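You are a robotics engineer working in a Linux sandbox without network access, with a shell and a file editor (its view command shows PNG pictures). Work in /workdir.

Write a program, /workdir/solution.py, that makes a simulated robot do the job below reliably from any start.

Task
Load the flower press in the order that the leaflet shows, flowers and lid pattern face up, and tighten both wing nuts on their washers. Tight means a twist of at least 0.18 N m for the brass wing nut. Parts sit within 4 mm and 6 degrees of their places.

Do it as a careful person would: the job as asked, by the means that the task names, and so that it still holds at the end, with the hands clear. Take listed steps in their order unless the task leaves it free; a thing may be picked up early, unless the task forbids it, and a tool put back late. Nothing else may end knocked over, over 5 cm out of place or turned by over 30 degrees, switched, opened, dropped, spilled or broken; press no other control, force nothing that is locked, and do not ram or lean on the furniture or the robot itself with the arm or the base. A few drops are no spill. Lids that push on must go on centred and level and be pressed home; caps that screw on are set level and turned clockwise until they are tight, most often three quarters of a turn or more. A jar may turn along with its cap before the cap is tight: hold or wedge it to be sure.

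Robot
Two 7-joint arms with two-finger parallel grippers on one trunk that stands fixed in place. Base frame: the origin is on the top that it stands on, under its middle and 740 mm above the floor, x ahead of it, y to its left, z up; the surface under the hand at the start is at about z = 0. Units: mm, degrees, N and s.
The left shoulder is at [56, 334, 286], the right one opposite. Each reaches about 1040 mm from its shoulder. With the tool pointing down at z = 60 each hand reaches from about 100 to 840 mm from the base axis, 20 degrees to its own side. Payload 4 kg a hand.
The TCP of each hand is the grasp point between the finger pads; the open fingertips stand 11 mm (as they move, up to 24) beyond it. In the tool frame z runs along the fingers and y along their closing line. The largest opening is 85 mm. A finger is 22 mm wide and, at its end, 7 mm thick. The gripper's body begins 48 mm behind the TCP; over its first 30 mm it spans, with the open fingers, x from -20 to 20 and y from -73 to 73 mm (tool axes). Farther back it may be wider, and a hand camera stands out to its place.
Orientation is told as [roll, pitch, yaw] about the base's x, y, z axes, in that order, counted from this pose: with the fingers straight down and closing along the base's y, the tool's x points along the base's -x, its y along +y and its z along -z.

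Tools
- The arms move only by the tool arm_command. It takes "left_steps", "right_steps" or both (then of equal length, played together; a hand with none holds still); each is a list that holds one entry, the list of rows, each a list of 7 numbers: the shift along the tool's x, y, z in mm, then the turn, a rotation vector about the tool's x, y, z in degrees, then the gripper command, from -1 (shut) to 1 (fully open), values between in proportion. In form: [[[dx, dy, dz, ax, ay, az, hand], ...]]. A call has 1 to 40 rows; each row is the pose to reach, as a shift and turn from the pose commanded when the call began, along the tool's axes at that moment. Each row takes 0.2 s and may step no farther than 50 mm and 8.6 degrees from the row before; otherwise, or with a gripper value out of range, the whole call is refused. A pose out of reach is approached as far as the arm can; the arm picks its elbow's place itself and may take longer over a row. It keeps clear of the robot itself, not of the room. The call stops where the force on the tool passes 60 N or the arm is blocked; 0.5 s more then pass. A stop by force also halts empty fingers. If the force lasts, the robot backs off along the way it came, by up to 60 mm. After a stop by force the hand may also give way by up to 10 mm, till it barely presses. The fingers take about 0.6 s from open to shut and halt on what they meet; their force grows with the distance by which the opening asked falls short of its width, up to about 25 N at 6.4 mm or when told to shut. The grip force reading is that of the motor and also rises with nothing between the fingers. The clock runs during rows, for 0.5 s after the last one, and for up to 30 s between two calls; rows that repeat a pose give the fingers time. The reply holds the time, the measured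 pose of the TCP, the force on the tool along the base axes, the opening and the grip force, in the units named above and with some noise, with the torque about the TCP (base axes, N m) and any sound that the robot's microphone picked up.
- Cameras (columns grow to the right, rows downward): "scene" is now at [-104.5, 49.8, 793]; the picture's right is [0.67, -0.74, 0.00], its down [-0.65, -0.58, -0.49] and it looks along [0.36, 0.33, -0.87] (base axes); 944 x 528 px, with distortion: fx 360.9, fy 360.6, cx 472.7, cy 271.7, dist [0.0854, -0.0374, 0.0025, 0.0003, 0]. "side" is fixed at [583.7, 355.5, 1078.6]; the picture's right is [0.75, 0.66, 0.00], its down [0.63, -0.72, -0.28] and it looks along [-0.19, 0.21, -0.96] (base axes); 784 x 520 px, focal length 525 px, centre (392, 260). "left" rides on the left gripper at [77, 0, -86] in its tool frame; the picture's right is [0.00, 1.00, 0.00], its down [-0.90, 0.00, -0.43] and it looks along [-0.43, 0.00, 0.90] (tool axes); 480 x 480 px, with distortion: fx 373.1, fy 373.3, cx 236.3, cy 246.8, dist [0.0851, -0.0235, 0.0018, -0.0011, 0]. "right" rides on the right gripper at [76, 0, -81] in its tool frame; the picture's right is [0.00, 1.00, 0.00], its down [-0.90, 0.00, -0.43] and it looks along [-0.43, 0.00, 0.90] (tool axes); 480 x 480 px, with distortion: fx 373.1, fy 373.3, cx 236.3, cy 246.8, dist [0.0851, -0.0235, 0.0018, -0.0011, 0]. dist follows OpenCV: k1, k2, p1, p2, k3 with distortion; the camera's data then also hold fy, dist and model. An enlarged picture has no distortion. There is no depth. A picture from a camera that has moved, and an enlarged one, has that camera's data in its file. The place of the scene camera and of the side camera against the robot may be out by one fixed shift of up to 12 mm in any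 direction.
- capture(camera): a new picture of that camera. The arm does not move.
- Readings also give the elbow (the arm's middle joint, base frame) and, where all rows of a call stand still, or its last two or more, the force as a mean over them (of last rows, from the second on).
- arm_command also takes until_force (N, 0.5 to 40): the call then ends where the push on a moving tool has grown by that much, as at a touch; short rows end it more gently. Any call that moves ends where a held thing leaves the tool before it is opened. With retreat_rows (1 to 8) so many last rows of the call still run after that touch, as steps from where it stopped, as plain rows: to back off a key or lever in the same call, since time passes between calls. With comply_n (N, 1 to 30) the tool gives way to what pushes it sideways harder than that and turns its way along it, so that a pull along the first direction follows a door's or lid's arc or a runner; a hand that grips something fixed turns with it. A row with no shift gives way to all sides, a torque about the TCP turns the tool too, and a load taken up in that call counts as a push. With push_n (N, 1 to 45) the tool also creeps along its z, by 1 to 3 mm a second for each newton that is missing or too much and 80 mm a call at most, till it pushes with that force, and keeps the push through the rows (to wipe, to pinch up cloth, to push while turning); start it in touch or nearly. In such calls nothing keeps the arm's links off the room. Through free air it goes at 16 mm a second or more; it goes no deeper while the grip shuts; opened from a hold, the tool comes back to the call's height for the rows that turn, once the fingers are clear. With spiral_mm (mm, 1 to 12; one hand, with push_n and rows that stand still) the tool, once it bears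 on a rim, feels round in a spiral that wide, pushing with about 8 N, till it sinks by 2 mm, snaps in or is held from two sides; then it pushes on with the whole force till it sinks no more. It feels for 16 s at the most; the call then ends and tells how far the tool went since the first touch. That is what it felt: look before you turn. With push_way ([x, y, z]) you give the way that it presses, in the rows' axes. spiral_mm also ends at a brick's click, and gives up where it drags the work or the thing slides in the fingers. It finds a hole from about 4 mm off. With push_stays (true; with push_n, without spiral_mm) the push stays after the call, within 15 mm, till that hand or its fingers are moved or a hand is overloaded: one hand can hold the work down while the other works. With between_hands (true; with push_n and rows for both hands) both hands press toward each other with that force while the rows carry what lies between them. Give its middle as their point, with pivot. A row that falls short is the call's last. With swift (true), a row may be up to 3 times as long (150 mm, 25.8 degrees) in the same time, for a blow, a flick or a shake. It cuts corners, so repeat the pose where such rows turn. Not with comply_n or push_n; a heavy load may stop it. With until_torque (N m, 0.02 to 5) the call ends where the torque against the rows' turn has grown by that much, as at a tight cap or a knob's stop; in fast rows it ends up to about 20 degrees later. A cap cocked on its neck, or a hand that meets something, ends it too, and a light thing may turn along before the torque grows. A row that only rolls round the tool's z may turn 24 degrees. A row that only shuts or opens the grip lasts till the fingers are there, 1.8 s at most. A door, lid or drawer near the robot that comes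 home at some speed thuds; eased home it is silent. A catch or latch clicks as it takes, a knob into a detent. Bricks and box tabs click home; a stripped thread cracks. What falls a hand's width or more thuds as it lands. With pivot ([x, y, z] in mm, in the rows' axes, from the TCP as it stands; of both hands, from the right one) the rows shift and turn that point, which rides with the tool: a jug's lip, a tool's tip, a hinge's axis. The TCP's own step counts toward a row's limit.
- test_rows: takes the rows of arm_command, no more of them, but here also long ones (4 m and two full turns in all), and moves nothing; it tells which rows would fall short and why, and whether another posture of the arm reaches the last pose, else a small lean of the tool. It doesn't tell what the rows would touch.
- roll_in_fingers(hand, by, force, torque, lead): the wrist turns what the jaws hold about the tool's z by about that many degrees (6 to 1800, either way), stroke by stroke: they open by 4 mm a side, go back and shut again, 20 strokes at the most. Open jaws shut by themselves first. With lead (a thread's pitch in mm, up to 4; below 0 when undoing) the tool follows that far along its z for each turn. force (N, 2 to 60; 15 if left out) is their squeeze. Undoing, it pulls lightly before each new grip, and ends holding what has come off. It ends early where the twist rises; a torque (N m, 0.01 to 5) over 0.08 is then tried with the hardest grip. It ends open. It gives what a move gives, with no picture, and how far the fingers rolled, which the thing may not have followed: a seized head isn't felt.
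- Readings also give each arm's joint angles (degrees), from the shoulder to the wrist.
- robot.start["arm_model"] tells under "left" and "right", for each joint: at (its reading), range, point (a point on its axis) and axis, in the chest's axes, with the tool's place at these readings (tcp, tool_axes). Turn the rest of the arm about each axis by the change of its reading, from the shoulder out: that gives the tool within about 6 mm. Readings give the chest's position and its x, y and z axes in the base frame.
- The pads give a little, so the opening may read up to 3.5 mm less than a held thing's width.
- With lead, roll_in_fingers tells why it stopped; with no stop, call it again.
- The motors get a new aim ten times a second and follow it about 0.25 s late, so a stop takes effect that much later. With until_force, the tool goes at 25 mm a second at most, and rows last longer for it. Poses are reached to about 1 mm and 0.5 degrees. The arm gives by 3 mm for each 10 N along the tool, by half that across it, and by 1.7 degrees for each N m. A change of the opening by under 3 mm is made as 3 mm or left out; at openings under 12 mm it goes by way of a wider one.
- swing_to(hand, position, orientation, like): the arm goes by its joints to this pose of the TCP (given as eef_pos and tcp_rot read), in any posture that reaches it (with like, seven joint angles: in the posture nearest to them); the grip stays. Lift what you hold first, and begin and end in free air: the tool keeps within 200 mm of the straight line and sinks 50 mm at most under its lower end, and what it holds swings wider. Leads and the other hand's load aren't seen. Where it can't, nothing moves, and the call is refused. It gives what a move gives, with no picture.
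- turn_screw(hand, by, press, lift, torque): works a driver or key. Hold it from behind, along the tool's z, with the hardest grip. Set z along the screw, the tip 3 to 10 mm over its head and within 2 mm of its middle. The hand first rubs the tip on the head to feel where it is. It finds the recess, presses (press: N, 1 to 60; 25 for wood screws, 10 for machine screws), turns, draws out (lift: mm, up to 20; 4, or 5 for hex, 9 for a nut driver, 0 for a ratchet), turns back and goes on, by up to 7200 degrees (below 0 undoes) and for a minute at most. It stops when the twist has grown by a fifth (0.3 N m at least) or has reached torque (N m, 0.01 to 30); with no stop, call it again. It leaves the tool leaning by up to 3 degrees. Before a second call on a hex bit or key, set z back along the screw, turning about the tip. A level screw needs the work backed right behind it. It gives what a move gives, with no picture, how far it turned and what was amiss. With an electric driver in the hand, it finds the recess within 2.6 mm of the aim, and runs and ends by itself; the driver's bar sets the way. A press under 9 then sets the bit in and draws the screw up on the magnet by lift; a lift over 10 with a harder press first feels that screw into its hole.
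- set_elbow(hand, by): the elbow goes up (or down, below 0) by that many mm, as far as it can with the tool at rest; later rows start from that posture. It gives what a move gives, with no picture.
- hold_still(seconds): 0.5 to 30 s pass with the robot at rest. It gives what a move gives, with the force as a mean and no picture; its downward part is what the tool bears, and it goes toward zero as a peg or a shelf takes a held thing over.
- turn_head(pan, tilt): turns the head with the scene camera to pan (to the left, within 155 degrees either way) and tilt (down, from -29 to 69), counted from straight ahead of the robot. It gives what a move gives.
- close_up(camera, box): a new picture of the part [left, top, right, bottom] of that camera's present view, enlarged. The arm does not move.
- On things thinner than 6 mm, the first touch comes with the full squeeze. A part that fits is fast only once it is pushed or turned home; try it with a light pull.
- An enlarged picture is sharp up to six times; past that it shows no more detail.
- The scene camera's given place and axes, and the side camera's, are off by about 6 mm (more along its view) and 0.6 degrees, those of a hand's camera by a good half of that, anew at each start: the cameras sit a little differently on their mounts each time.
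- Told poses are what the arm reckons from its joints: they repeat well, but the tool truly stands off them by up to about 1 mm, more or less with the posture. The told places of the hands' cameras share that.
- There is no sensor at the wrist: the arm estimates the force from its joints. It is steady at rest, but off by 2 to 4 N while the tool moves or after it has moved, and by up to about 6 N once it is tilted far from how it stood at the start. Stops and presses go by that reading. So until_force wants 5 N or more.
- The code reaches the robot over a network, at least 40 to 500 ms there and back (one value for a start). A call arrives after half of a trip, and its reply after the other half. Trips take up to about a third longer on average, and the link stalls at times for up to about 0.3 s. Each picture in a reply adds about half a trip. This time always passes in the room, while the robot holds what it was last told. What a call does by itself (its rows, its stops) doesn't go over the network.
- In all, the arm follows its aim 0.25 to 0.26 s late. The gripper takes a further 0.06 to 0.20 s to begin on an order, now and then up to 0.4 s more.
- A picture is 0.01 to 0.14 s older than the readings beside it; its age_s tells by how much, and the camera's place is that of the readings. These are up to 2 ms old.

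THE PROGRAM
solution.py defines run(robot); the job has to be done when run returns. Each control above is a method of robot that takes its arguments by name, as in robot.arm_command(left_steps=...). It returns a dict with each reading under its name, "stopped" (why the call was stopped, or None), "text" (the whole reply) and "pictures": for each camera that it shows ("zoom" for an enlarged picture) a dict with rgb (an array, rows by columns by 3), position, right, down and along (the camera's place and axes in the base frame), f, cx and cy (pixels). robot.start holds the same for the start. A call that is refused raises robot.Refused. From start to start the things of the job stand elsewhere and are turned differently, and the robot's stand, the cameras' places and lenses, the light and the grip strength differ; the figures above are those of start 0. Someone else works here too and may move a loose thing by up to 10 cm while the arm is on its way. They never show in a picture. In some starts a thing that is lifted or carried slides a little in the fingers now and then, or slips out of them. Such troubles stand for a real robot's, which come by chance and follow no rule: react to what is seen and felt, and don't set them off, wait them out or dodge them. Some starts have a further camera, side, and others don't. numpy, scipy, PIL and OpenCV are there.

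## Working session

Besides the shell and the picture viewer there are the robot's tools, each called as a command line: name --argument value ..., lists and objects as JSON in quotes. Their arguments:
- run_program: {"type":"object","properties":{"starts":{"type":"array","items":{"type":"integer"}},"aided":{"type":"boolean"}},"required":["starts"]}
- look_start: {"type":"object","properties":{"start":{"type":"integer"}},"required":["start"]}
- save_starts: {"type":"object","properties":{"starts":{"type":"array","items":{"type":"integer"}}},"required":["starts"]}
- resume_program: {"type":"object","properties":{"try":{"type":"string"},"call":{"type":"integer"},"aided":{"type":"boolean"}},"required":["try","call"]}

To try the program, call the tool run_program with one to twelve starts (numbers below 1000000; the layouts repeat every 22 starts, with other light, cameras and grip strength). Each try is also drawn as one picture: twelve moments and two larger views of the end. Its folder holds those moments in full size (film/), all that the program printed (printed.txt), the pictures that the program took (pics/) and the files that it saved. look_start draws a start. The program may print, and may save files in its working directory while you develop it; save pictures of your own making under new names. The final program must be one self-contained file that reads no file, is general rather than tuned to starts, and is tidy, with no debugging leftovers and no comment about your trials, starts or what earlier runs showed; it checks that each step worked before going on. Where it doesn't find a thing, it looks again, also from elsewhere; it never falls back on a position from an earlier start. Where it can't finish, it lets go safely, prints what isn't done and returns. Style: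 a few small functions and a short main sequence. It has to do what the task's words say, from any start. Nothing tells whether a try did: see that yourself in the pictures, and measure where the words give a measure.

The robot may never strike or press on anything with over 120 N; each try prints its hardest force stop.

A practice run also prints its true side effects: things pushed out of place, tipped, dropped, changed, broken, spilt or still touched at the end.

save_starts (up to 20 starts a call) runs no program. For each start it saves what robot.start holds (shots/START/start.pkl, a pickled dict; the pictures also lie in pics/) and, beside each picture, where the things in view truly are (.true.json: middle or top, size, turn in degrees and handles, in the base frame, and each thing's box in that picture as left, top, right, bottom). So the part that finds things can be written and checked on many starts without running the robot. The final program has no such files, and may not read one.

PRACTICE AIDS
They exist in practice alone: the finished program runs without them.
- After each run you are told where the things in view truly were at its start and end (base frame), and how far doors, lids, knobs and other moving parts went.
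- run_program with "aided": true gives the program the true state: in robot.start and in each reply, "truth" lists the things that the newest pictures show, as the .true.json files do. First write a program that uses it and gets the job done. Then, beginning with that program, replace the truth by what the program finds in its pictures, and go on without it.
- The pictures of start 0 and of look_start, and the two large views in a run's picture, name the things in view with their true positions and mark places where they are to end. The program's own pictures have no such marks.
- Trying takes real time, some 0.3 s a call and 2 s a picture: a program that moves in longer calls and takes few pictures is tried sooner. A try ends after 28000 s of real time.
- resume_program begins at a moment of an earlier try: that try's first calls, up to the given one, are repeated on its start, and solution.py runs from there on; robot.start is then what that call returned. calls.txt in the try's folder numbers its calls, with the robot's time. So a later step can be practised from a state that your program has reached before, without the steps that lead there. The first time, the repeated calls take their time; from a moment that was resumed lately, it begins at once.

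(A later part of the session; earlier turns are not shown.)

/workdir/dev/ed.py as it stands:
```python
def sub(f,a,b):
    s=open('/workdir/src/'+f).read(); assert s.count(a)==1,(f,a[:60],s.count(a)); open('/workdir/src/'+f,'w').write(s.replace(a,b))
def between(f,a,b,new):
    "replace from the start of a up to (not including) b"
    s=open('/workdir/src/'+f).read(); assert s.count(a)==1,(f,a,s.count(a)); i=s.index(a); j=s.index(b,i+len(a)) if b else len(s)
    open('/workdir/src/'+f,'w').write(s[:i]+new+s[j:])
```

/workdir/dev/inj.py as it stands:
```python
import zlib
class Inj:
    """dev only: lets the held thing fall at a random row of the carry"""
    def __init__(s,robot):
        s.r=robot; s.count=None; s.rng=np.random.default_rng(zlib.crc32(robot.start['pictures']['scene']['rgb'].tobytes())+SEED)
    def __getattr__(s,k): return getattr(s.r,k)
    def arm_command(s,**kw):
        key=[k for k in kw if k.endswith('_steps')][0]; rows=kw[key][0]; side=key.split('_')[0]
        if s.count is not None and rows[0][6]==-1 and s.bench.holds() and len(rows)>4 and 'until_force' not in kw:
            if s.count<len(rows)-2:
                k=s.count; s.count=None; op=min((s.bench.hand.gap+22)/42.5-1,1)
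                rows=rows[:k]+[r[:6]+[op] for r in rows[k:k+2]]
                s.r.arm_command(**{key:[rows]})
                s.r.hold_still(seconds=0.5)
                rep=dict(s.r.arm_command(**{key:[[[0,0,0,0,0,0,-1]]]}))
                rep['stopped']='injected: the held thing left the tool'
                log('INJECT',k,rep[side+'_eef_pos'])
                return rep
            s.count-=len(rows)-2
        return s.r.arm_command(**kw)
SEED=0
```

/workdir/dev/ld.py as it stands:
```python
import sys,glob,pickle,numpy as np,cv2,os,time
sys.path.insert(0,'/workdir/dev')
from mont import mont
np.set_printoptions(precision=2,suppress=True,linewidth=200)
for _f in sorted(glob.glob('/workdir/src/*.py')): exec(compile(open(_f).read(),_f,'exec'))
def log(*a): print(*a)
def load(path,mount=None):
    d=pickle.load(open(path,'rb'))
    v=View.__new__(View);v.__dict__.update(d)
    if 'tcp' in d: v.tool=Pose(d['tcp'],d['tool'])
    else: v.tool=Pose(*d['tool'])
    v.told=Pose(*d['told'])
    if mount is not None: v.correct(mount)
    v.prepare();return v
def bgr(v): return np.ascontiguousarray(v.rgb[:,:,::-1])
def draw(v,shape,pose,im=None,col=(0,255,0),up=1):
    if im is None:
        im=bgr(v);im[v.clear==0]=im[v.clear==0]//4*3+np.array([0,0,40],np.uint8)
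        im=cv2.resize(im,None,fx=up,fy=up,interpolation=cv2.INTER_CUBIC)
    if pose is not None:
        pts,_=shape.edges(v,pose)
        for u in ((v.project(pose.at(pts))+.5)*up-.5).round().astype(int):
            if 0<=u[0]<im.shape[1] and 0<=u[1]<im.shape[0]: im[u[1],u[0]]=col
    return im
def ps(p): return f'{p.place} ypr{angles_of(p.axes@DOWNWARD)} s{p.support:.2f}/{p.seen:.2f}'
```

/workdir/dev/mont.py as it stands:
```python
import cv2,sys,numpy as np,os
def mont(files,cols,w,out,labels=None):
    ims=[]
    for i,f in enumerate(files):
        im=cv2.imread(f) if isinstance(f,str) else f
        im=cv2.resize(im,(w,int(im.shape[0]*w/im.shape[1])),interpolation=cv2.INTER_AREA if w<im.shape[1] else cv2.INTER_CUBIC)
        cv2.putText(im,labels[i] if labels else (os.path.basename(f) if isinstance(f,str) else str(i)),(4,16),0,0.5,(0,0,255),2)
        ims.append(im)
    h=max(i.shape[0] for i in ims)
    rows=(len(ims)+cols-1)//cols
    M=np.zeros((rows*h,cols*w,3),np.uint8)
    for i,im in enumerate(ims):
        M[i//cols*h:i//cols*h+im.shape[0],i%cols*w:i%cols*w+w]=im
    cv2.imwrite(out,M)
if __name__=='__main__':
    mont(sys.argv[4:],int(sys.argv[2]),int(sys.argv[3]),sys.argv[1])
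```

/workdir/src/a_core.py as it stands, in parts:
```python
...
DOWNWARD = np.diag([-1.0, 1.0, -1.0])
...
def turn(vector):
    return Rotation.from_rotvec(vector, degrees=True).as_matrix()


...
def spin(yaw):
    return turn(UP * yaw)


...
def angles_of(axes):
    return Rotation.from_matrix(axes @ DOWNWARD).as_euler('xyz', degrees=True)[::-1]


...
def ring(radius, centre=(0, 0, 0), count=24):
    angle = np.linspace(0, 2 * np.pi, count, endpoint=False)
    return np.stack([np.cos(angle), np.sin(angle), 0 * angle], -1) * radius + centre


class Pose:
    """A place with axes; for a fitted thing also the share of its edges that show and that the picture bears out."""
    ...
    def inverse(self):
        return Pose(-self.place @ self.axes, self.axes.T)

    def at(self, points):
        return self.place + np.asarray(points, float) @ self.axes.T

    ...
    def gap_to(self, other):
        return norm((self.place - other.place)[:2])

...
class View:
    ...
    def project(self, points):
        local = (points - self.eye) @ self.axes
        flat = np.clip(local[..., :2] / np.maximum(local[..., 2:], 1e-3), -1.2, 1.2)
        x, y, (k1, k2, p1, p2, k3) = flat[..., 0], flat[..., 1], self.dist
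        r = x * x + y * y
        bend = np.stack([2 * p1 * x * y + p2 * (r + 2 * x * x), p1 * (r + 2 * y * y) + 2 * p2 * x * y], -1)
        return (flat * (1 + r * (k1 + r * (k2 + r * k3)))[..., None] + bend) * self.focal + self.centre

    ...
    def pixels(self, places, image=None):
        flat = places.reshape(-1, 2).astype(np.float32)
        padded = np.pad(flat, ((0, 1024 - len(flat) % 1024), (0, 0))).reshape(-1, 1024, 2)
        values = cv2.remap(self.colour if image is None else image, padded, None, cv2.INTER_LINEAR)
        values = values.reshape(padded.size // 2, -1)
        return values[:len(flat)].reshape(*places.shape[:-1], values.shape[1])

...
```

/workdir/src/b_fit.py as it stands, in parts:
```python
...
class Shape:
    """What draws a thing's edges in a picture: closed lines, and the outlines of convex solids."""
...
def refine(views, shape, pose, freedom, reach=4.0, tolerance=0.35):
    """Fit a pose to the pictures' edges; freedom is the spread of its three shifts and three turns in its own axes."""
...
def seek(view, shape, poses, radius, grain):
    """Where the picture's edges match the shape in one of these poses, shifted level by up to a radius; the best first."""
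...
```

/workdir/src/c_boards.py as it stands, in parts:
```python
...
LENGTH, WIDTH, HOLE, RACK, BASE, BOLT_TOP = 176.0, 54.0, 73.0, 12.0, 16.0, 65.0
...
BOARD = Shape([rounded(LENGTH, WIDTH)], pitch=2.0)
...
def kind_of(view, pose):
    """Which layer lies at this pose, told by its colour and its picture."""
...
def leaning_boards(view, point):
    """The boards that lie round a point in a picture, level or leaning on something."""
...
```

run_program --starts '[9,12,13,14,17,18]'

```text
start 9: the program ran to its end; ended at 393 s after 235 calls; force stops 0; side effects: none; picture: runs/033_start9/film.png
truly, at the start (base frame, mm): flower press base middle [585.0, -569.0, 33.0], turned 52.0 degrees; corrugated card layer middle [709.0, -804.0, 14.0], turned 92.0 degrees; blue daisy blotter middle [536.0, -344.0, 14.0], turned 89.0 degrees; corrugated card layer middle [619.0, -345.0, 14.0], turned 89.0 degrees; cream fern blotter middle [626.0, -807.0, 14.0], turned 92.0 degrees; corrugated card layer middle [543.0, -810.0, 14.0], turned 92.0 degrees; pink viola blotter middle [702.0, -346.0, 14.0], turned 89.0 degrees; corrugated card layer middle [453.0, -342.0, 14.0], turned 89.0 degrees; wooden press lid middle [460.0, -813.0, 17.0], turned 92.0 degrees; steel washer middle [452.0, -597.0, 16.0], turned 95.0 degrees; steel washer middle [447.0, -547.0, 16.0], turned 95.0 degrees; brass wing nut middle [456.0, -644.0, 17.0], turned 95.0 degrees; brass wing nut middle [762.0, -382.0, 6.0], turned 18.0 degrees; pink mailer left lid wing middle [452.0, -26.0, 2.0], turned to 0.0 degrees (shut 90.0, open 0.0); pink mailer left back ear middle [536.0, -33.0, 2.0], turned to 0.0 degrees (shut 90.0, open 0.0); pink mailer lid middle [452.0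, 80.0, 2.0], turned to -0.0 degrees (shut 90.0, open 0.0)
truly, at the end (base frame, mm): flower press base middle [586.0, -569.0, 33.0], turned 51.0 degrees; corrugated card layer middle [709.0, -804.0, 14.0], turned 92.0 degrees; blue daisy blotter middle [586.0, -569.0, 22.0], turned 51.0 degrees; corrugated card layer middle [586.0, -569.0, 18.0], turned -128.0 degrees; cream fern blotter middle [544.0, -539.0, 16.0], turned 54.0 degrees; corrugated card layer middle [543.0, -810.0, 14.0], turned 92.0 degrees; pink viola blotter middle [702.0, -346.0, 14.0], turned 89.0 degrees; corrugated card layer middle [586.0, -569.0, 25.0], turned -129.0 degrees; wooden press lid middle [460.0, -813.0, 17.0], turned 92.0 degrees; steel washer middle [452.0, -597.0, 16.0], turned 95.0 degrees; steel washer middle [447.0, -547.0, 16.0], turned 95.0 degrees; brass wing nut middle [456.0, -644.0, 17.0], turned 95.0 degrees; brass wing nut middle [762.0, -382.0, 6.0], turned 18.0 degrees; pink mailer left lid wing middle [452.0, -26.0, 2.0], turned to 0.0 degrees (shut 90.0, open 0.0); pink mailer left back ear middle [536.0, -33.0, 2.0], turned to 0.0 degrees (shut 90.0, open 0.0); pink mailer lid middle [452.0, 80.0, 2.0], turned to -0.0 degrees (shut 90.0, open 0.0)
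truly, parts that move: pink mailer left lid wing turns from 90 (shut) to 0 (open) degrees: 0 at the start, 0 to 0 on the way, 0 at the end; pink mailer left back ear turns from 90 (shut) to 0 (open) degrees: 0 at the start, 0 to 0 on the way, 0 at the end; pink mailer lid turns from 90 (shut) to 0 (open) degrees: -0 at the start, -0 to -0 on the way, -0 at the end; pink mailer left inner wall turns from 90 (shut) to 0 (open) degrees: 0 at the start, 0 to 0 on the way, 0 at the end
Trying again: the part has slipped out of the fingers.
Trying again: the part has slipped out of the fingers.
Trying again: the part has slipped out of the fingers.
Trying again: the part has slipped out of the fingers.
Trying again: the fingers met something beside the part.
Trying again: the fingers met something beside the part.
Trying again: the fingers met something beside the part.

start 12: the program ran to its end; ended at 483 s after 298 calls; force stops 0; side effects: none; picture: runs/033_start12/film.png
truly, at the start (base frame, mm): flower press base middle [412.0, 608.0, 33.0], turned -82.0 degrees; corrugated card layer middle [637.0, 659.0, 14.0], turned 180.0 degrees; blue daisy blotter middle [216.0, 500.0, 14.0], turned 180.0 degrees; corrugated card layer middle [217.0, 583.0, 14.0], turned 180.0 degrees; cream fern blotter middle [637.0, 576.0, 14.0], turned 180.0 degrees; corrugated card layer middle [636.0, 493.0, 14.0], turned 180.0 degrees; pink viola blotter middle [217.0, 666.0, 14.0], turned 180.0 degrees; corrugated card layer middle [216.0, 417.0, 14.0], turned 180.0 degrees; wooden press lid middle [636.0, 410.0, 17.0], turned 180.0 degrees; steel washer middle [453.0, 395.0, 16.0], turned -178.0 degrees; steel washer middle [403.0, 393.0, 16.0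], turned -178.0 degrees; brass wing nut middle [357.0, 458.0, 6.0], turned 0.0 degrees; brass wing nut middle [442.0, 466.0, 6.0], turned -162.0 degrees; flower press leaflet middle [356.0, 212.0, 133.0], turned 177.0 degrees; hardware block middle [428.0, 394.0, 8.0], turned -178.0 degrees; ribbed drying rack middle [637.0, 535.0, 6.0], turned 180.0 degrees
truly, at the end (base frame, mm): flower press base middle [412.0, 608.0, 33.0], turned -82.0 degrees; corrugated card layer middle [410.0, 609.0, 25.0], turned 98.0 degrees; blue daisy blotter middle [411.0, 609.0, 21.0], turned -82.0 degrees; corrugated card layer middle [411.0, 608.0, 33.0], turned -82.0 degrees; cream fern blotter middle [410.0, 608.0, 29.0], turned 98.0 degrees; corrugated card layer middle [412.0, 609.0, 18.0], turned -82.0 degrees; pink viola blotter middle [467.0, 628.0, 2.0], turned 99.0 degrees; corrugated card layer middle [216.0, 417.0, 14.0], turned 180.0 degrees; wooden press lid middle [636.0, 410.0, 17.0], turned 180.0 degrees; steel washer middle [453.0, 395.0, 16.0], turned -178.0 degrees; steel washer middle [403.0, 393.0, 16.0], turned -178.0 degrees; brass wing nut middle [357.0, 458.0, 6.0], turned 0.0 degrees; brass wing nut middle [442.0, 466.0, 6.0], turned -162.0 degrees; flower press leaflet middle [356.0, 212.0, 133.0], turned 177.0 degrees; hardware block middle [428.0, 394.0, 8.0], turned -178.0 degrees; ribbed drying rack middle [216.0, 541.0, 6.0], turned 180.0 degrees
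truly, parts that move: pink mailer left inner wall turns from 90 (shut) to 0 (open) degrees: 0 at the start, 0 to 0 on the way, 0 at the end; pink mailer left wall top turns from 90 (shut) to 0 (open) degrees: 0 at the start, 0 to 0 on the way, 0 at the end
Trying again: the part has slipped out of the fingers.
Trying again: the part has slipped out of the fingers.
Trying again: the part has slipped out of the fingers.
Trying again: the part has slipped out of the fingers.
Trying again: the part has slipped out of the fingers.
Trying again: the fingers met something beside the part.
Trying again: the fingers met something beside the part.
Trying again: the fingers met something beside the part.

start 13: the program ran to its end; ended at 191 s after 131 calls; force stops 0; side effects: none; picture: runs/033_start13/film.png
truly, at the start (base frame, mm): flower press base middle [403.0, 606.0, 33.0], turned 44.0 degrees; corrugated card layer middle [632.0, 664.0, 14.0], turned -174.0 degrees; blue daisy blotter middle [173.0, 513.0, 14.0], turned -177.0 degrees; corrugated card layer middle [168.0, 595.0, 14.0], turned -177.0 degrees; cream fern blotter middle [641.0, 582.0, 14.0], turned -174.0 degrees; corrugated card layer middle [649.0, 499.0, 14.0], turned -174.0 degrees; pink viola blotter middle [163.0, 678.0, 14.0], turned -177.0 degrees; corrugated card layer middle [178.0, 430.0, 14.0], turned -177.0 degrees; wooden press lid middle [657.0, 416.0, 17.0], turned -174.0 degrees; steel washer middle [466.0, 397.0, 16.0], turned -176.0 degrees; steel washer middle [416.0, 394.0, 16.0], turned -176.0 degrees; brass wing nut middle [475.0, 491.0, 6.0], turned -55.0 degrees; brass wing nut middle [517.0, 559.0, 6.0], turned 90.0 degrees; flower press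 leaflet middle [401.0, 232.0, 133.0], turned -178.0 degrees; pink mailer left front ear middle [-117.0, 654.0, 2.0], turned to -0.0 degrees (shut 90.0, open 0.0); white tray middle [580.0, -35.0, 12.0], turned 0.0 degrees
truly, at the end (base frame, mm): flower press base middle [413.0, 597.0, 33.0], turned 43.0 degrees; corrugated card layer middle [632.0, 664.0, 14.0], turned -174.0 degrees; blue daisy blotter middle [390.0, 631.0, 14.0], turned -137.0 degrees; corrugated card layer middle [168.0, 595.0, 14.0], turned -177.0 degrees; cream fern blotter middle [641.0, 582.0, 14.0], turned -174.0 degrees; corrugated card layer middle [414.0, 596.0, 18.0], turned -137.0 degrees; pink viola blotter middle [163.0, 678.0, 14.0], turned -177.0 degrees; corrugated card layer middle [178.0, 430.0, 14.0], turned -177.0 degrees; wooden press lid middle [657.0, 416.0, 17.0], turned -174.0 degrees; steel washer middle [466.0, 397.0, 16.0], turned -176.0 degrees; steel washer middle [416.0, 394.0, 16.0], turned -176.0 degrees; brass wing nut middle [475.0, 491.0, 6.0], turned -55.0 degrees; brass wing nut middle [517.0, 559.0, 6.0], turned 90.0 degrees; flower press leaflet middle [401.0, 232.0, 133.0], turned -178.0 degrees; hardware block middle [441.0, 395.0, 8.0], turned -176.0 degrees; ribbed drying rack middle [170.0, 554.0, 6.0], turned -177.0 degrees
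truly, parts that move: pink mailer left front ear turns from 90 (shut) to 0 (open) degrees: -0 at the start, -0 to -0 on the way, -0 at the end; pink mailer left inner wall turns from 90 (shut) to 0 (open) degrees: 0 at the start, 0 to 0 on the way, 0 at the end
Trying again: the part has slipped out of the fingers.
Trying again: the part has slipped out of the fingers.
Trying again: the fingers met something beside the part.
Trying again: the fingers closed on nothing.
Trying again: the part has slipped out of the fingers.

start 14: the program ran to its end; ended at 576 s after 333 calls; force stops 0; side effects: none; picture: runs/033_start14/film.png
truly, at the start (base frame, mm): flower press base middle [423.0, 484.0, 33.0], turned -179.0 degrees; corrugated card layer middle [618.0, 652.0, 14.0], turned -180.0 degrees; blue daisy blotter middle [224.0, 488.0, 14.0], turned 176.0 degrees; corrugated card layer middle [230.0, 571.0, 14.0], turned 176.0 degrees; cream fern blotter middle [618.0, 569.0, 14.0], turned -180.0 degrees; corrugated card layer middle [618.0, 486.0, 14.0], turned -180.0 degrees; pink viola blotter middle [237.0, 654.0, 14.0], turned 176.0 degrees; corrugated card layer middle [218.0, 405.0, 14.0], turned 176.0 degrees; wooden press lid middle [619.0, 403.0, 17.0], turned -180.0 degrees; steel washer middle [445.0, 402.0, 16.0], turned -180.0 degrees; steel washer middle [395.0, 402.0, 16.0], turned -180.0 degrees; brass wing nut middle [488.0, 594.0, 6.0], turned 0.0 degrees; brass wing nut middle [401.0, 596.0, 6.0], turned 95.0 degrees; flower press leaflet middle [361.0, 210.0, 133.0], turned -168.0 degrees; white tray middle [580.0, -35.0, 12.0], turned 0.0 degrees; ribbed drying rack middle [618.0, 528.0, 6.0], turned -180.0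 degrees
truly, at the end (base frame, mm): flower press base middle [424.0, 484.0, 33.0], turned -179.0 degrees; corrugated card layer middle [423.0, 484.0, 25.0], turned 1.0 degrees; blue daisy blotter middle [424.0, 483.0, 21.0], turned -179.0 degrees; corrugated card layer middle [424.0, 483.0, 33.0], turned -179.0 degrees; cream fern blotter middle [424.0, 484.0, 29.0], turned 1.0 degrees; corrugated card layer middle [425.0, 484.0, 18.0], turned -179.0 degrees; pink viola blotter middle [424.0, 484.0, 36.0], turned 1.0 degrees; corrugated card layer middle [425.0, 483.0, 40.0], turned -179.0 degrees; wooden press lid middle [424.0, 484.0, 47.0], turned 1.0 degrees; steel washer middle [445.0, 402.0, 16.0], turned -180.0 degrees; steel washer middle [395.0, 402.0, 16.0], turned -180.0 degrees; brass wing nut middle [488.0, 594.0, 6.0], turned 0.0 degrees; brass wing nut middle [399.0, 598.0, 6.0], turned 94.0 degrees; flower press leaflet middle [361.0, 210.0, 133.0], turned -168.0 degrees; hardware block middle [420.0, 402.0, 8.0], turned -180.0 degrees; ribbed drying rack middle [227.0, 530.0, 6.0], turned 176.0 degrees
truly, parts that move: pink mailer left inner wall turns from 90 (shut) to 0 (open) degrees: 0 at the start, 0 to 0 on the way, 0 at the end
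Trying again: the part has slipped out of the fingers.
Trying again: the part has slipped out of the fingers.
Trying again: the part has slipped out of the fingers.
Trying again: the part has slipped out of the fingers.

start 17: the program ran to its end; ended at 453 s after 332 calls; force stops 0; side effects: none; picture: runs/033_start17/film.png
truly, at the start (base frame, mm): flower press base middle [445.0, 499.0, 33.0], turned -158.0 degrees; corrugated card layer middle [649.0, 657.0, 14.0], turned -177.0 degrees; blue daisy blotter middle [195.0, 502.0, 14.0], turned -177.0 degrees; corrugated card layer middle [191.0, 585.0, 14.0], turned -177.0 degrees; cream fern blotter middle [654.0, 574.0, 14.0], turned -177.0 degrees; corrugated card layer middle [659.0, 491.0, 14.0], turned -177.0 degrees; pink viola blotter middle [187.0, 668.0, 14.0], turned -177.0 degrees; corrugated card layer middle [198.0, 419.0, 14.0], turned -177.0 degrees; wooden press lid middle [663.0, 408.0, 17.0], turned -177.0 degrees; steel washer middle [445.0, 402.0, 16.0], turned -180.0 degrees; steel washer middle [395.0, 402.0, 16.0], turned -180.0 degrees; brass wing nut middle [449.0, 594.0, 6.0], turned 101.0 degrees; brass wing nut middle [507.0, 628.0, 6.0], turned -73.0 degrees; flower press leaflet middle [458.0, 246.0, 133.0], turned -177.0 degrees; hardware block middle [420.0, 402.0, 8.0], turned -180.0 degrees; ribbed drying rack middle [193.0, 543.0, 6.0], turned -177.0 degrees
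truly, at the end (base frame, mm): flower press base middle [445.0, 499.0, 33.0], turned -158.0 degrees; corrugated card layer middle [445.0, 499.0, 25.0], turned -158.0 degrees; blue daisy blotter middle [445.0, 499.0, 21.0], turned -158.0 degrees; corrugated card layer middle [444.0, 499.0, 33.0], turned 22.0 degrees; cream fern blotter middle [445.0, 500.0, 29.0], turned -158.0 degrees; corrugated card layer middle [443.0, 499.0, 18.0], turned -158.0 degrees; pink viola blotter middle [444.0, 499.0, 36.0], turned 22.0 degrees; corrugated card layer middle [445.0, 499.0, 40.0], turned -158.0 degrees; wooden press lid middle [444.0, 499.0, 47.0], turned 21.0 degrees; steel washer middle [445.0, 402.0, 16.0], turned -180.0 degrees; steel washer middle [395.0, 402.0, 16.0], turned -180.0 degrees; brass wing nut middle [449.0, 594.0, 6.0], turned 101.0 degrees; brass wing nut middle [507.0, 628.0, 6.0], turned -73.0 degrees; hardware block middle [420.0, 402.0, 8.0], turned -180.0 degrees; flower press leaflet middle [458.0, 246.0, 133.0], turned -177.0 degrees; ribbed drying rack middle [656.0, 532.0, 6.0], turned -177.0 degrees
truly, parts that move: pink mailer left inner wall turns from 90 (shut) to 0 (open) degrees: 0 at the start, 0 to 0 on the way, 0 at the end; pink mailer left wall top turns from 90 (shut) to 0 (open) degrees: 0 at the start, 0 to 0 on the way, 0 at the end
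Trying again: the part has slipped out of the fingers.
Trying again: the part has slipped out of the fingers.
Trying again: the part has slipped out of the fingers.
Trying again: the part has slipped out of the fingers.

start 18: the program ran to its end; ended at 551 s after 374 calls; force stops 0; side effects: none; picture: runs/033_start18/film.png
truly, at the start (base frame, mm): flower press base middle [420.0, 508.0, 33.0], turned 180.0 degrees; corrugated card layer middle [633.0, 672.0, 14.0], turned -175.0 degrees; blue daisy blotter middle [215.0, 493.0, 14.0], turned 179.0 degrees; corrugated card layer middle [216.0, 576.0, 14.0], turned 179.0 degrees; cream fern blotter middle [639.0, 590.0, 14.0], turned -175.0 degrees; corrugated card layer middle [646.0, 507.0, 14.0], turned -175.0 degrees; pink viola blotter middle [218.0, 659.0, 14.0], turned 179.0 degrees; corrugated card layer middle [213.0, 410.0, 14.0], turned 179.0 degrees; wooden press lid middle [653.0, 424.0, 17.0], turned -175.0 degrees; steel washer middle [454.0, 379.0, 16.0], turned 178.0 degrees; steel washer middle [404.0, 381.0, 16.0], turned 178.0 degrees; brass wing nut middle [473.0, 447.0, 6.0], turned 149.0 degrees; brass wing nut middle [471.0, 595.0, 6.0], turned -68.0 degrees; flower press leaflet middle [457.0, 209.0, 133.0], turned 173.0 degrees; ribbed drying rack middle [643.0, 548.0, 6.0], turned -175.0 degrees; hardware block middle [429.0, 380.0, 8.0], turned 178.0 degrees
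truly, at the end (base frame, mm): flower press base middle [420.0, 508.0, 33.0], turned -180.0 degrees; corrugated card layer middle [420.0, 508.0, 40.0], turned -179.0 degrees; blue daisy blotter middle [420.0, 508.0, 21.0], turned 180.0 degrees; corrugated card layer middle [420.0, 507.0, 25.0], turned -180.0 degrees; cream fern blotter middle [420.0, 508.0, 29.0], turned -180.0 degrees; corrugated card layer middle [420.0, 508.0, 18.0], turned 1.0 degrees; pink viola blotter middle [421.0, 507.0, 36.0], turned 0.0 degrees; corrugated card layer middle [420.0, 507.0, 33.0], turned -180.0 degrees; wooden press lid middle [421.0, 506.0, 60.0], turned -177.0 degrees; steel washer middle [454.0, 379.0, 16.0], turned 178.0 degrees; steel washer middle [404.0, 381.0, 16.0], turned 178.0 degrees; brass wing nut middle [473.0, 447.0, 6.0], turned 149.0 degrees; brass wing nut middle [471.0, 595.0, 6.0], turned -68.0 degrees; flower press leaflet middle [457.0, 209.0, 133.0], turned 173.0 degrees; hardware block middle [429.0, 380.0, 8.0], turned 178.0 degrees; ribbed drying rack middle [215.0, 535.0, 6.0], turned 179.0 degrees
truly, parts that move: pink mailer left inner wall turns from 90 (shut) to 0 (open) degrees: 0 at the start, 0 to 0 on the way, 0 at the end
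Trying again: the part has slipped out of the fingers.
Trying again: the part has slipped out of the fingers.
Trying again: the part has slipped out of the fingers.
Trying again: the part has slipped out of the fingers.
Trying again: not all that is needed can be seen.
Trying again: not all that is needed can be seen.
Trying again: not all that is needed can be seen.
```

```bash
cd /workdir; for s in 9 12 13 14 17 18; do echo == $s; grep -E '^INJECT|^fallen|TROUBLE|^DONE|unfold|touched' runs/033_start$s/log.txt | grep -v injected | sed -e 's/ err.*//' | cut -c1-110 | awk '/^DONE/{printf "ok\n"; next} {print}' | grep -v '^INJECT'; done; python - <<'E'
exec(open('/workdir/dev/ld.py').read())
ims=[]
for s in (9,12,13,18):
    fs=sorted(glob.glob(f'runs/033_start{s}/*fallen.pkl'))
    for f in (fs[-3],fs[-1]):
        v=load(f);im=draw(v,BOARD,None,up=2)
        for b in v.boards: draw(v,BOARD,Pose(b[0],np.array(b[1])),im,up=2)
        c=(v.project(v.spot)*2).astype(int);c=np.clip(c,280,680)
        ims.append(im[c[1]-280:c[1]+280,c[0]-280:c[0]+280])
mont(ims,4,380,'view/a.png')
E
```

```text
== 9
ok
fallen [ 5.81 31.64 19.64] ypr[92.74  9.93  0.8 ] s0.00/0.00 4
TROUBLE the part has slipped out of the fingers 84.8 stopped in row 9 (right hand): the held thing left the to
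fallen [-77.24  98.46  32.82] ypr[42.85 -0.96 63.68] s0.00/0.00 2
fallen [ 3.46  7.66 20.63] ypr[50.49 -0.34  0.84] s0.00/0.00 1
ok
ok
fallen [18.43 74.43 23.06] ypr[114.18   6.61   3.2 ] s0.00/0.00 2
ok
fallen [-5.07 51.37 18.22] ypr[  2.72  -0.24 -32.13] s0.00/0.00 2
354s touched [ 537.2 -527.8   37. ] [-131.8  -10.1   34.4]
TROUBLE the fingers met something beside the part 354.1 stopped in row 7 (right hand): the force on the tool c
fallen [-4.67 50.89 18.93] ypr[  2.48  -1.18 -31.97] s0.00/0.00 2
371s touched [ 549.1 -511.6   36.6] [-131.8   -9.7   34.3]
TROUBLE the fingers met something beside the part 370.7 stopped in row 7 (right hand): the force on the tool c
fallen [-4.71 51.26 18.82] ypr[  2.47  -1.37 -32.09] s0.00/0.00 2
387s touched [ 560.7 -495.3   37.3] [-132.   -10.1   34.3]
TROUBLE the fingers met something beside the part 387.4 stopped in row 7 (right hand): the force on the tool c
== 12
ok
ok
ok
ok
fallen [-2.53 16.81 32.05] ypr[57.65  0.7   0.13] s0.00/0.00 1
TROUBLE the part has slipped out of the fingers 236.0 stopped in row 8 (left hand): the held thing left the to
fallen [ 12.87 -40.31  28.57] ypr[ 74.06 -14.93   3.62] s0.00/0.00 1
ok
fallen [ -1.69 -53.92  28.25] ypr[-89.93  15.71   0.49] s0.00/0.00 1
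TROUBLE the part has slipped out of the fingers 341.3 stopped in row 7 (left hand): the held thing left the to
fallen [-5.57 44.1  30.86] ypr[-89.91 -16.52  -0.15] s0.00/0.00 1
ok
fallen [ 18.23 -54.31  19.34] ypr[  0.53   2.85 -23.66] s0.00/0.00 1
442s touched [478.4 634.2  39.6] [-83.  -11.   -9.3]
TROUBLE the fingers met something beside the part 442.3 stopped in row 5 (left hand): the force on the tool ch
fallen [ 12.63 -56.57   2.95] ypr[0.8  0.88 0.79] s0.00/0.00 1
460s touched [469.3 609.8  39.3] [-81.3  29.9  -0.5]
TROUBLE the fingers met something beside the part 460.0 stopped in row 4 (left hand): the force on the tool ch
fallen [ 12.61 -56.41   3.35] ypr[0.83 0.45 0.32] s0.00/0.00 1
477s touched [463.3 647.7  34.1] [-81.3   0.1   0.3]
TROUBLE the fingers met something beside the part 476.8 stopped in row 6 (left hand): the force on the tool ch
== 13
ok
fallen [ 1.47 18.07 19.83] ypr[124.1    0.32   0.14] s0.00/0.00 1
ok
fallen [ 6.28 47.24 13.71] ypr[  0.03  -0.09 -24.02] s0.00/0.00 2
147s touched [369.5 651.7  32.3] [-135.9    0.2   25.6]
TROUBLE the fingers met something beside the part 147.0 stopped in row 7 (left hand): the force on the tool ch
fallen [ 6.19 47.12 13.61] ypr[  0.15   0.23 -23.9 ] s0.00/0.00 1
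TROUBLE the fingers closed on nothing 165.9 None
fallen [ 7.28 27.87 16.41] ypr[ -0.11  -0.24 -30.05] s0.00/0.00 1
TROUBLE the part has slipped out of the fingers 185.2 stopped in row 4 (left hand): the held thing left the to
== 14
ok
ok
ok
fallen [21.75 43.19 24.72] ypr[98.51  9.05  0.78] s0.00/0.00 2
ok
fallen [ 1.01 21.41 31.26] ypr[117.18   0.44  -0.66] s0.00/0.00 2
ok
ok
fallen [-21.18  47.88  33.84] ypr[99.46 13.86  2.08] s0.00/0.00 1
ok
ok
fallen [ 0.52 38.02 51.24] ypr[119.71  15.38   8.77] s0.00/0.00 2
ok
== 17
ok
fallen [ 0.74  7.65 27.33] ypr[151.13   8.19   1.13] s0.00/0.00 1
ok
ok
ok
ok
fallen [-2.05 19.65 36.05] ypr[131.5    1.05   0.4 ] s0.00/0.00 3
ok
fallen [ 0.06 15.9  38.96] ypr[138.54   0.94  -0.05] s0.00/0.00 1
ok
ok
fallen [-2.13 62.9  41.07] ypr[89.93 20.65  0.24] s0.00/0.00 1
ok
== 18
ok
fallen [ 89.19 -24.89  20.61] ypr[48.95  3.08 22.77] s0.00/0.00 3
ok
ok
ok
ok
ok
fallen [ 0.   17.58 39.48] ypr[123.89   0.72   0.27] s0.00/0.00 1
ok
fallen [ -0.6  -14.67  43.32] ypr[49.42 -0.81 -0.11] s0.00/0.00 3
ok
TROUBLE not all that is needed can be seen 432.5 None
TROUBLE not all that is needed can be seen 489.0 None
TROUBLE not all that is needed can be seen 543.2 None
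```

View /workdir/view/a.png

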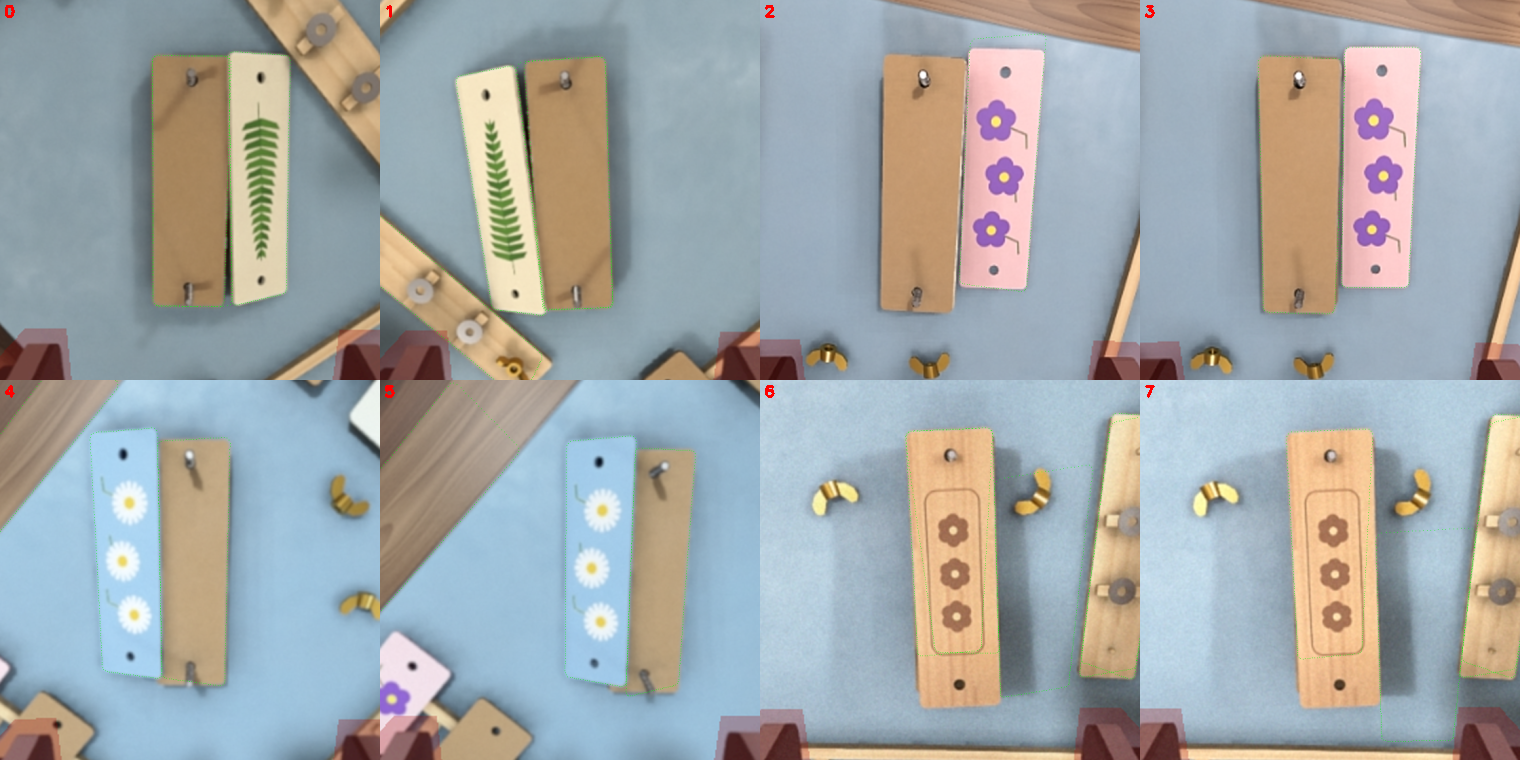

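```bash
cd /workdir
cat > /tmp/e2.py <<'E'
exec(open('dev/ed.py').read())
C='c_boards.py'
between(C,'def leaning_boards','def bolt_tip','''def leaning_boards(view, point):
    """The boards that lie round a point in a picture, level or leaning on something."""
    boards = []
    for height, roll in ((18, 30), (50, 12)):
        tilts = [(0, 0, 0), (roll, 0, 0), (-roll, 0, 0), (0, 16, 0), (0, -16, 0)]
        for first in range(0, 180, 30):
            poses = [Pose([*point[:2], height], spin(yaw) @ turn(tilt)) for yaw in range(first, first + 30, 5) for tilt in tilts]
            boards += seek(view, BOARD, poses, 140, 2.5)[:3]
    boards = sorted(boards, key=lambda pose: -pose.support)[:16]
    boards = [refine([view], BOARD, pose, (8, 8, 15, 15, 10, 5), 7, 1.5) for pose in boards]
    boards = [refine([view], BOARD, pose, (3, 3, 6, 6, 6, 2), 3, 0.8) for pose in boards if pose.support > 0.55]
    return [pose for pose in boards if pose.support > 0.72 and pose.seen > 0.8 and -4 < pose.place[2] < BOLT_TOP + 20]


''')
E
python /tmp/e2.py; cat > /tmp/t.py <<'E'
exec(open('/workdir/dev/ld.py').read())
from multiprocessing import Pool
def f(p):
    v=load(p);t=time.time();bs=leaning_boards(v,v.spot);pr=Pose(v.press[0],np.array(v.press[1]))
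    out=[]
    for b in sorted(bs,key=lambda b:-b.support):
        if kind_of(v,b)==v.kind and b.gap_to(Pose(v.spot))<130 and not any(b.gap_to(o)<3 for o in out): out.append(b)
    return p[9:-11],v.kind,round(time.time()-t,1),' | '.join(str(np.r_[(pr.inverse()@b).place,angles_of((pr.inverse()@b).axes@DOWNWARD)].round().astype(int).tolist())+f'{b.support:.2f}' for b in out)
with Pool(6) as P:
    for r in P.map(f,sorted(glob.glob('runs/033*/*fallen.pkl'))): print(*r)
E
OMP_NUM_THREADS=1 python /tmp/t.py 2>&1 | cut -c1-200; nproc; cat dev/x5.py
```

```text
start12/v001 fern 8.9 [-3, 17, 32, 58, 1, 0]1.00
start12/v002 fern 9.1 [13, -40, 29, 74, -15, 4]1.00
start12/v003 card 8.9 [-2, -54, 28, -90, 16, 0]0.96 | [-1, -58, 75, -90, 11, 28]0.73
start12/v004 card 9.3 [-6, 44, 31, -90, -17, 0]0.96
start12/v005 viola 9.0 [13, -57, 3, 1, 2, 1]1.00 | [24, -53, 35, -1, 11, 16]0.86
start12/v006 viola 8.7 [13, -57, 3, 1, 1, 1]1.00 | [21, -55, 30, 1, 3, 17]0.83
start12/v007 viola 8.5 [13, -56, 3, 1, 0, 0]1.00 | [21, -54, 30, 1, 3, 17]0.82
start13/v001 card 9.3 [1, 18, 20, 124, 0, 0]0.91
start13/v002 daisy 8.4 [6, 47, 14, 0, 0, -24]1.00
start13/v003 daisy 8.4 [6, 47, 14, 0, 0, -24]1.00
start13/v004 daisy 8.7 [7, 28, 16, 0, 0, -30]1.00 | [0, -17, 17, 1, -5, -51]0.89
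start14/v001 card 9.7 [22, 43, 25, 99, 9, 1]0.95 | [-3, -78, 20, -1, -1, -51]0.85
start14/v002 fern 9.0 [1, 21, 31, 117, 0, -1]1.00
start14/v003 viola 9.0 [-21, 48, 34, 99, 14, 2]1.00 | [0, 0, 36, 0, 0, 0]0.74
start14/v004 lid 9.4 [1, 38, 51, 120, 15, 9]0.98
start17/v001 card 9.1 [1, 8, 27, -29, -8, -1]0.83
start17/v002 card 8.4 [-53, -81, 15, 159, 2, -25]0.89 | [-2, 20, 36, 131, 1, 0]0.87 | [-52, -77, 23, -21, -2, -55]0.84
start17/v003 viola 9.3 [0, 16, 39, 139, 1, 0]1.00
start17/v004 lid 9.0 [-2, 63, 41, 90, 21, 0]1.00
start18/v001 card 9.3 [89, -25, 21, 49, 3, 23]0.95 | [12, -120, 32, -1, -3, 25]0.88 | [0, 1, 16, -180, 0, 0]0.87 | [91, -17, 50, 49, 5, 30]0.85
start18/v002 viola 9.5 [0, 18, 39, 124, 1, 0]1.00 | [0, -1, 35, 0, 0, 0]0.75
start18/v003 card 10.2 [-1, -15, 43, 49, -1, 0]0.91 | [10, -121, 32, -1, -5, 25]0.87 | [8, -117, 42, -2, -3, 26]0.81
start18/v004 lid 9.2 [2, -2, 65, 3, 8, 0]1.00
start18/v005 lid 9.6 [3, -2, 68, 2, 8, -4]0.99 | [-9, 4, 1, -179, 9, -4]0.76
start18/v006 lid 10.1 [2, -2, 65, 2, 8, 0]1.00
start18/v007 lid 10.0 [2, -3, 65, 3, 8, 0]1.00
start18/v008 lid 9.9 [3, -2, 68, 2, 8, -4]0.99
start18/v009 lid 9.7 [2, -2, 65, 3, 8, 0]1.00
start18/v010 lid 10.5 [2, -2, 65, 3, 8, 0]1.00
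start18/v011 lid 8.9 [3, -2, 68, 2, 8, -4]0.99 | [-8, 4, 1, -179, 9, -4]0.73
start18/v012 lid 10.3 [2, -2, 65, 2, 8, 0]1.00
start9/v001 card 9.0 [6, 32, 20, 93, 10, 1]1.00 | [-83, 104, 19, 43, -1, -22]0.86 | [-78, 94, 38, 44, 2, -13]0.84 | [-1, 0, 16, 0, 1, 0]0.77
start9/v002 card 9.6 [4, 7, 20, 50, 0, 1]1.00 | [-77, 93, 38, 43, 0, -12]0.85
start9/v004 card 8.6 [3, 8, 21, 50, 0, 1]0.92 | [-73, 102, 45, 43, 0, 39]0.82
start9/v005 card 9.5 [18, 74, 23, 114, 7, 3]0.96 | [20, 70, 34, 114, 5, 12]0.90 | [-78, 95, 38, 43, 0, -14]0.75 | [-93, 96, 4, 44, 1, -4]0.75
start9/v006 fern 8.2 [-5, 51, 18, 3, 0, -32]0.97
start9/v007 fern 3.1 [-5, 51, 19, 2, -1, -32]0.94
start9/v008 fern 2.7 [-5, 51, 19, 2, -1, -32]0.95
2
def run(robot):
    bench=resume(robot,STATE);hand=bench.hand
    hand.grip(32)
    washer = bench.survey(lambda view: loose_washer(bench, view), bench.press.place)
    hand.travel(rim_grip(washer, 0) @ Pose([0, 0, -50]))
    seen = washer_in(close_look(bench, washer.place, 22), washer.place, 10)
    washer = Pose(seen.place, washer.axes)
    bench.pinch(washer, WASHER_CORNERS, rim_grip(washer, 0), WASHER_WIDTH, 2.8)
    spot=np.array([530.,470,0]);axes=hand.aim.axes
    hand.travel(Pose([*spot[:2],25.5],axes));bench.release(32)
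    for depth,seq,lean,dx in ((-2,(22,19,16),45,0),(-2,(22,19,16),58,0),(-2,(22,19,16),58,1),(-4,(15,),58,0.5),(-2,'r4',45,0),(-4,(22,19,16),20,-1.5),(-6,(22,19,16),3,6)):
        axes=attitude(90,lean)
        at=lambda p,z:Pose([p[0],p[1]+dx,z],axes)@Pose([(11 if lean>5 else 0),0,-finger_length(20)])
        hand.travel(at(spot,0)@Pose([0,0,-50]))
        w=locate(hand.enlarge(hand.look(),spot,30),WASHER,[Pose(spot)],20,0.4,(2,2,0,0,0,0));spot=w.place*[1,1,0]
        log('w',depth,seq,lean,dx,round(w.support,2))
        if w.support<0.6: break
        hand.move(at(spot,20));hand.move(hand.trimmed(at(spot,depth)),step=4,rest=2)
        S=lambda t:log(t,f"z{hand.now.place[2]:.1f} g{hand.gap} G{hand.reply['left_gripper_force']} F{hand.force[2]}")
        S('at')
        if seq[0]=='r':
            hand.grip(24)
            hand.note(robot.roll_in_fingers(hand='left',by=-10,force=float(seq[1:]),lead=-1));log(hand.reply['text'][:400].replace('\n',' ').split('time')[0]);S('rolled')
            hand.aim=hand.now;hand.aim_gap=max(hand.gap-1.0,0)
        else:
            for g in seq: hand.grip(g);S(f'shut{g}')
        hand.move(hand.aim+UP*20,step=7);S('up')
        v=hand.enlarge(hand.look(),spot+UP*10,30)
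        w=locate(v,WASHER,[Pose(spot)],4,0.4,(2,2,0,0,0,0));log('on table',round(w.support,2))
        hand.move(hand.aim+UP*-17,step=6)
        bench.release(32)
    hand.move(hand.aim+UP*100)
```

```bash
cd /workdir; cat > /tmp/t.py <<'E'
exec(open('/workdir/dev/ld.py').read())
from multiprocessing import Pool
HOLES=Shape([ring(4,(x,0,0)) for x in(-HOLE,HOLE)],pitch=1.0)
def f(p):
    v=load(p);t=time.time();bs=leaning_boards(v,v.spot);pr=Pose(v.press[0],np.array(v.press[1]))
    out=[]
    for b in sorted(bs,key=lambda b:-b.support):
        if kind_of(v,b)==v.kind and not any(b.gap_to(o)<3 for o in out): out.append(b)
    def con(b,a):
        r=[np.median(np.log(v.pixels(v.project(b.at(ring(k,(a,0,0)))))+8),0) for k in(2,7)];return norm(r[0]-r[1])
    return p[9:-11],' | '.join(str(np.r_[(pr.inverse()@b).place].round().astype(int).tolist())+f'{b.support:.2f} h{refine([v],HOLES,b,(.3,.3,0,0,0,0),1,0.8).support:.2f} c{min(con(b,-HOLE),con(b,HOLE)):.2f}' for b in out[:3])
with Pool(2) as P:
    for r in P.map(f,[p for p in sorted(glob.glob('runs/033*/*fallen.pkl')) if p[9:-11] in 'start12/v003 start12/v005 start13/v002 start13/v004 start14/v001 start14/v004 start17/v001 start17/v002 start18/v001 start18/v003 start18/v004 start18/v005 start9/v001 start9/v004 start9/v005 start9/v006'.split()]): print(*r)
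E
OMP_NUM_THREADS=1 python /tmp/t.py 2>&1 | cut -c1-200; for r in 029 030 031; do echo; cat runs/${r}_start6/log.txt | grep -vE '^(top|bolts|  board|part|again|held)' | cut -c1-60 | tr '\n' ';' | cut -c1-1500; done
```

```text
start12/v003 [-2, -54, 28]0.96 h1.00 c1.45 | [-1, -58, 75]0.73 h0.46 c0.00
start12/v005 [13, -57, 3]1.00 h1.00 c0.95 | [24, -53, 35]0.86 h0.44 c0.02
start13/v002 [6, 47, 14]1.00 h0.46 c1.36
start13/v004 [7, 28, 16]1.00 h0.48 c1.07 | [0, -17, 17]0.89 h0.28 c0.03
start14/v001 [22, 43, 25]0.95 h1.00 c1.37 | [-3, -78, 20]0.85 h0.36 c0.03
start14/v004 [1, 38, 51]0.98 h0.86 c1.80
start17/v001 [1, 8, 27]0.83 h0.72 c2.13
start17/v002 [-53, -81, 15]0.89 h0.42 c0.01 | [-2, 20, 36]0.87 h1.00 c1.57 | [-52, -77, 23]0.84 h0.38 c0.08
start18/v001 [89, -25, 21]0.95 h0.94 c2.28 | [12, -120, 32]0.88 h0.52 c0.02 | [0, 1, 16]0.87 h0.52 c0.23
start18/v003 [-1, -15, 43]0.91 h1.00 c0.63 | [10, -121, 32]0.87 h0.40 c0.01 | [8, -117, 42]0.81 h0.30 c0.01
start18/v004 [2, -2, 65]1.00 h0.86 c0.34
start18/v005 [3, -2, 68]0.99 h0.60 c1.04 | [-9, 4, 1]0.76 h0.34 c0.06
start9/v001 [6, 32, 20]1.00 h1.00 c1.38 | [-83, 104, 19]0.86 h0.54 c0.04 | [-78, 94, 38]0.84 h0.42 c0.03
start9/v004 [3, 8, 21]0.92 h0.86 c2.40 | [-73, 102, 45]0.82 h0.42 c0.02
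start9/v005 [18, 74, 23]0.96 h0.92 c0.40 | [20, 70, 34]0.90 h0.42 c0.01 | [-78, 95, 38]0.75 h0.40 c0.07
start9/v006 [-5, 51, 18]0.97 h0.36 c1.37

washer? 0.45 [550.24 273.98  15.54] ypr[0. 0. 0.] s0.00/1.00;washer? 0.45 [491.81 248.83  13.54] ypr[0. 0. 0.] s0.17/1.00;washer? 0.43 [353.42 676.63   9.45] ypr[0. 0. 0.] s0.29/1.00;washer? 0.92 [391.87 372.39  14.63] ypr[0. 0. 0.] s0.97/1.00;deck [416.21 373.72   8.  ] ypr[1.53 0.   0.  ] s0.99/0.74;390s at grip [391.3 371.9  35.9] [91.2 -0.1  0.1] err [-0.61;391s gripped [391.4 371.9  36.1] [91.2 -0.1  0. ] err [-0.51;w -1 (22, 19) 0;405s at [490.2 489.5  23.4] [91.7 -0.1  0. ] err [ 0.22  0.0;406s shut22 [490.2 489.5  24.2] [91.7 -0.1  0. ] err [0.22 0;412s shut19 [490.5 489.7  26.1] [91.7 -0.1 -0.1] err [0.52 0;414s up [490.  489.2  43.5] [91.7  0.   0. ] err [ 0.02 -0.2;w -2 (22, 19) 0;423s at [490.5 490.   23.6] [91.2  0.  -0.1] err [-0.14 -0.0;424s shut22 [490.8 490.   24.3] [91.8  0.  -0.1] err [ 0.16 ;425s shut19 [490.5 490.   24.7] [91.8 -0.1 -0.2] err [-0.14 ;427s up [491.1 490.   42.3] [91.8  0.  -0.1] err [ 0.46 -0.0;w -2 (24, 21, 18) 0;436s at [491.2 489.2  23.8] [91.3  0.   0.1] err [ 0.13 -0.0;437s shut24 [491.4 489.2  24.3] [91.3  0.   0. ] err [ 0.33 ;438s shut21 [491.1 489.1  24.6] [91.3  0.   0. ] err [ 0.03 ;440s shut18 [491.9 489.1  26.3] [91.2 -0.1 -0.1] err [ 0.83 ;441s up [491.1 489.4  42.8] [91.3  0.  -0.1] err [ 0.03  0.1;w -2 (23, 20, 17) 0;450s at [490.4 489.8  23.5] [91.2  0.  -0.1] err [-0.1   0.0;452s shut23 [491.  490.2  24.2] [91.6  0.  -0.1] err [0.5  0;453s shut20 [491.2 490.3  25.4] [91.6 -0.1 -0.1] err [0.7  0;454s shut17 [491.4 490.4  2

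washer? 0.45 [550.18 274.12  15.69] ypr[0. 0. 0.] s0.00/1.00;washer? 0.45 [491.76 249.04  13.76] ypr[0. 0. 0.] s0.17/1.00;washer? 0.43 [353.38 676.67   9.23] ypr[0. 0. 0.] s0.26/1.00;washer? 0.92 [391.87 372.4   14.64] ypr[0. 0. 0.] s0.96/1.00;deck [416.21 373.71   8.  ] ypr[1.53 0.   0.  ] s0.99/0.74;390s at grip [391.6 371.8  35.8] [91.6 -0.2 -0.1] err [-0.65;391s gripped [391.7 371.8  36.1] [91.6 -0.2 -0.1] err [-0.55;w -2 r3 0 0 0.87;at z23.5 g31.7 G0.1 F2.1;;rolled z26.0 g0.0 G29.6 F-0.1;

washer? 0.45 [550.23 274.06  15.61] ypr[0. 0. 0.] s0.00/1.00;washer? 0.45 [491.77 248.98  13.71] ypr[0. 0. 0.] s0.17/1.00;washer? 0.43 [353.32 676.81   8.48] ypr[0. 0. 0.] s0.25/1.00;washer? 0.93 [391.73 372.22  14.42] ypr[0. 0. 0.] s0.96/1.00;deck [416.28 373.74   8.  ] ypr[1.5 0.  0. ] s0.99/0.74;390s at grip [392.2 372.1  36.4] [91.2 -0.3 -0.1] err [-0.11;391s gripped [392.4 372.   36.6] [91.2 -0.3 -0.1] err [0.09 ;w -2 (22, 19, 16) 45 0 1.0;at z24.5 g31.7 G0.1 F0.9;shut22 z25.0 g21.6 G0.0 F1.7;shut19 z24.9 g20.2 G0.1 F1.9;shut16 z24.9 g16.6 G1.4 F1.5;up z43.2 g15.8 G0.1 F-3.0;on table 1.0;w -2 (22, 19, 16) 58 0 0.92;at z21.7 g32.0 G0.1 F2.2;shut22 z22.0 g22.0 G0.1 F2.3;shut19 z22.0 g16.9 G5.2 F2.2;shut16 z22.3 g15.8 G1.6 F1.6;up z40.1 g15.8 G1.5 F-3.4;on table 0.0;w -2 (22, 19, 16) 58 1 0.93;at z21.8 g32.0 G0.1 F-0.2;shut22 z22.1 g21.6 G0.1 F0.5;shut19 z22.0 g17.3 G1.4 F1.7;shut16 z22.3 g16.6 G0.8 F-1.8;up z42.5 g16.6 G0.5 F-3.8;on table 0.35;w -4 (15,) 58 0.5 0.93;at z21.5 g32.8 G1.5 F5.6;shut15 z22.1 g13.0 G0.0 F5.8;up z38.0 g15.5 G0.0 F-3.2;on table 0.34;w -2 r4 45 0 0.93;at z24.3 g31.7 G0.1 F1.0;;rolled z24.7 g0.0 G29.8 F-2.3;up z45.1 g0.0 G29.7 F-3.4;on table 0.0;w -4 (22, 19, 16) 20 -1.5 0.13;
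```

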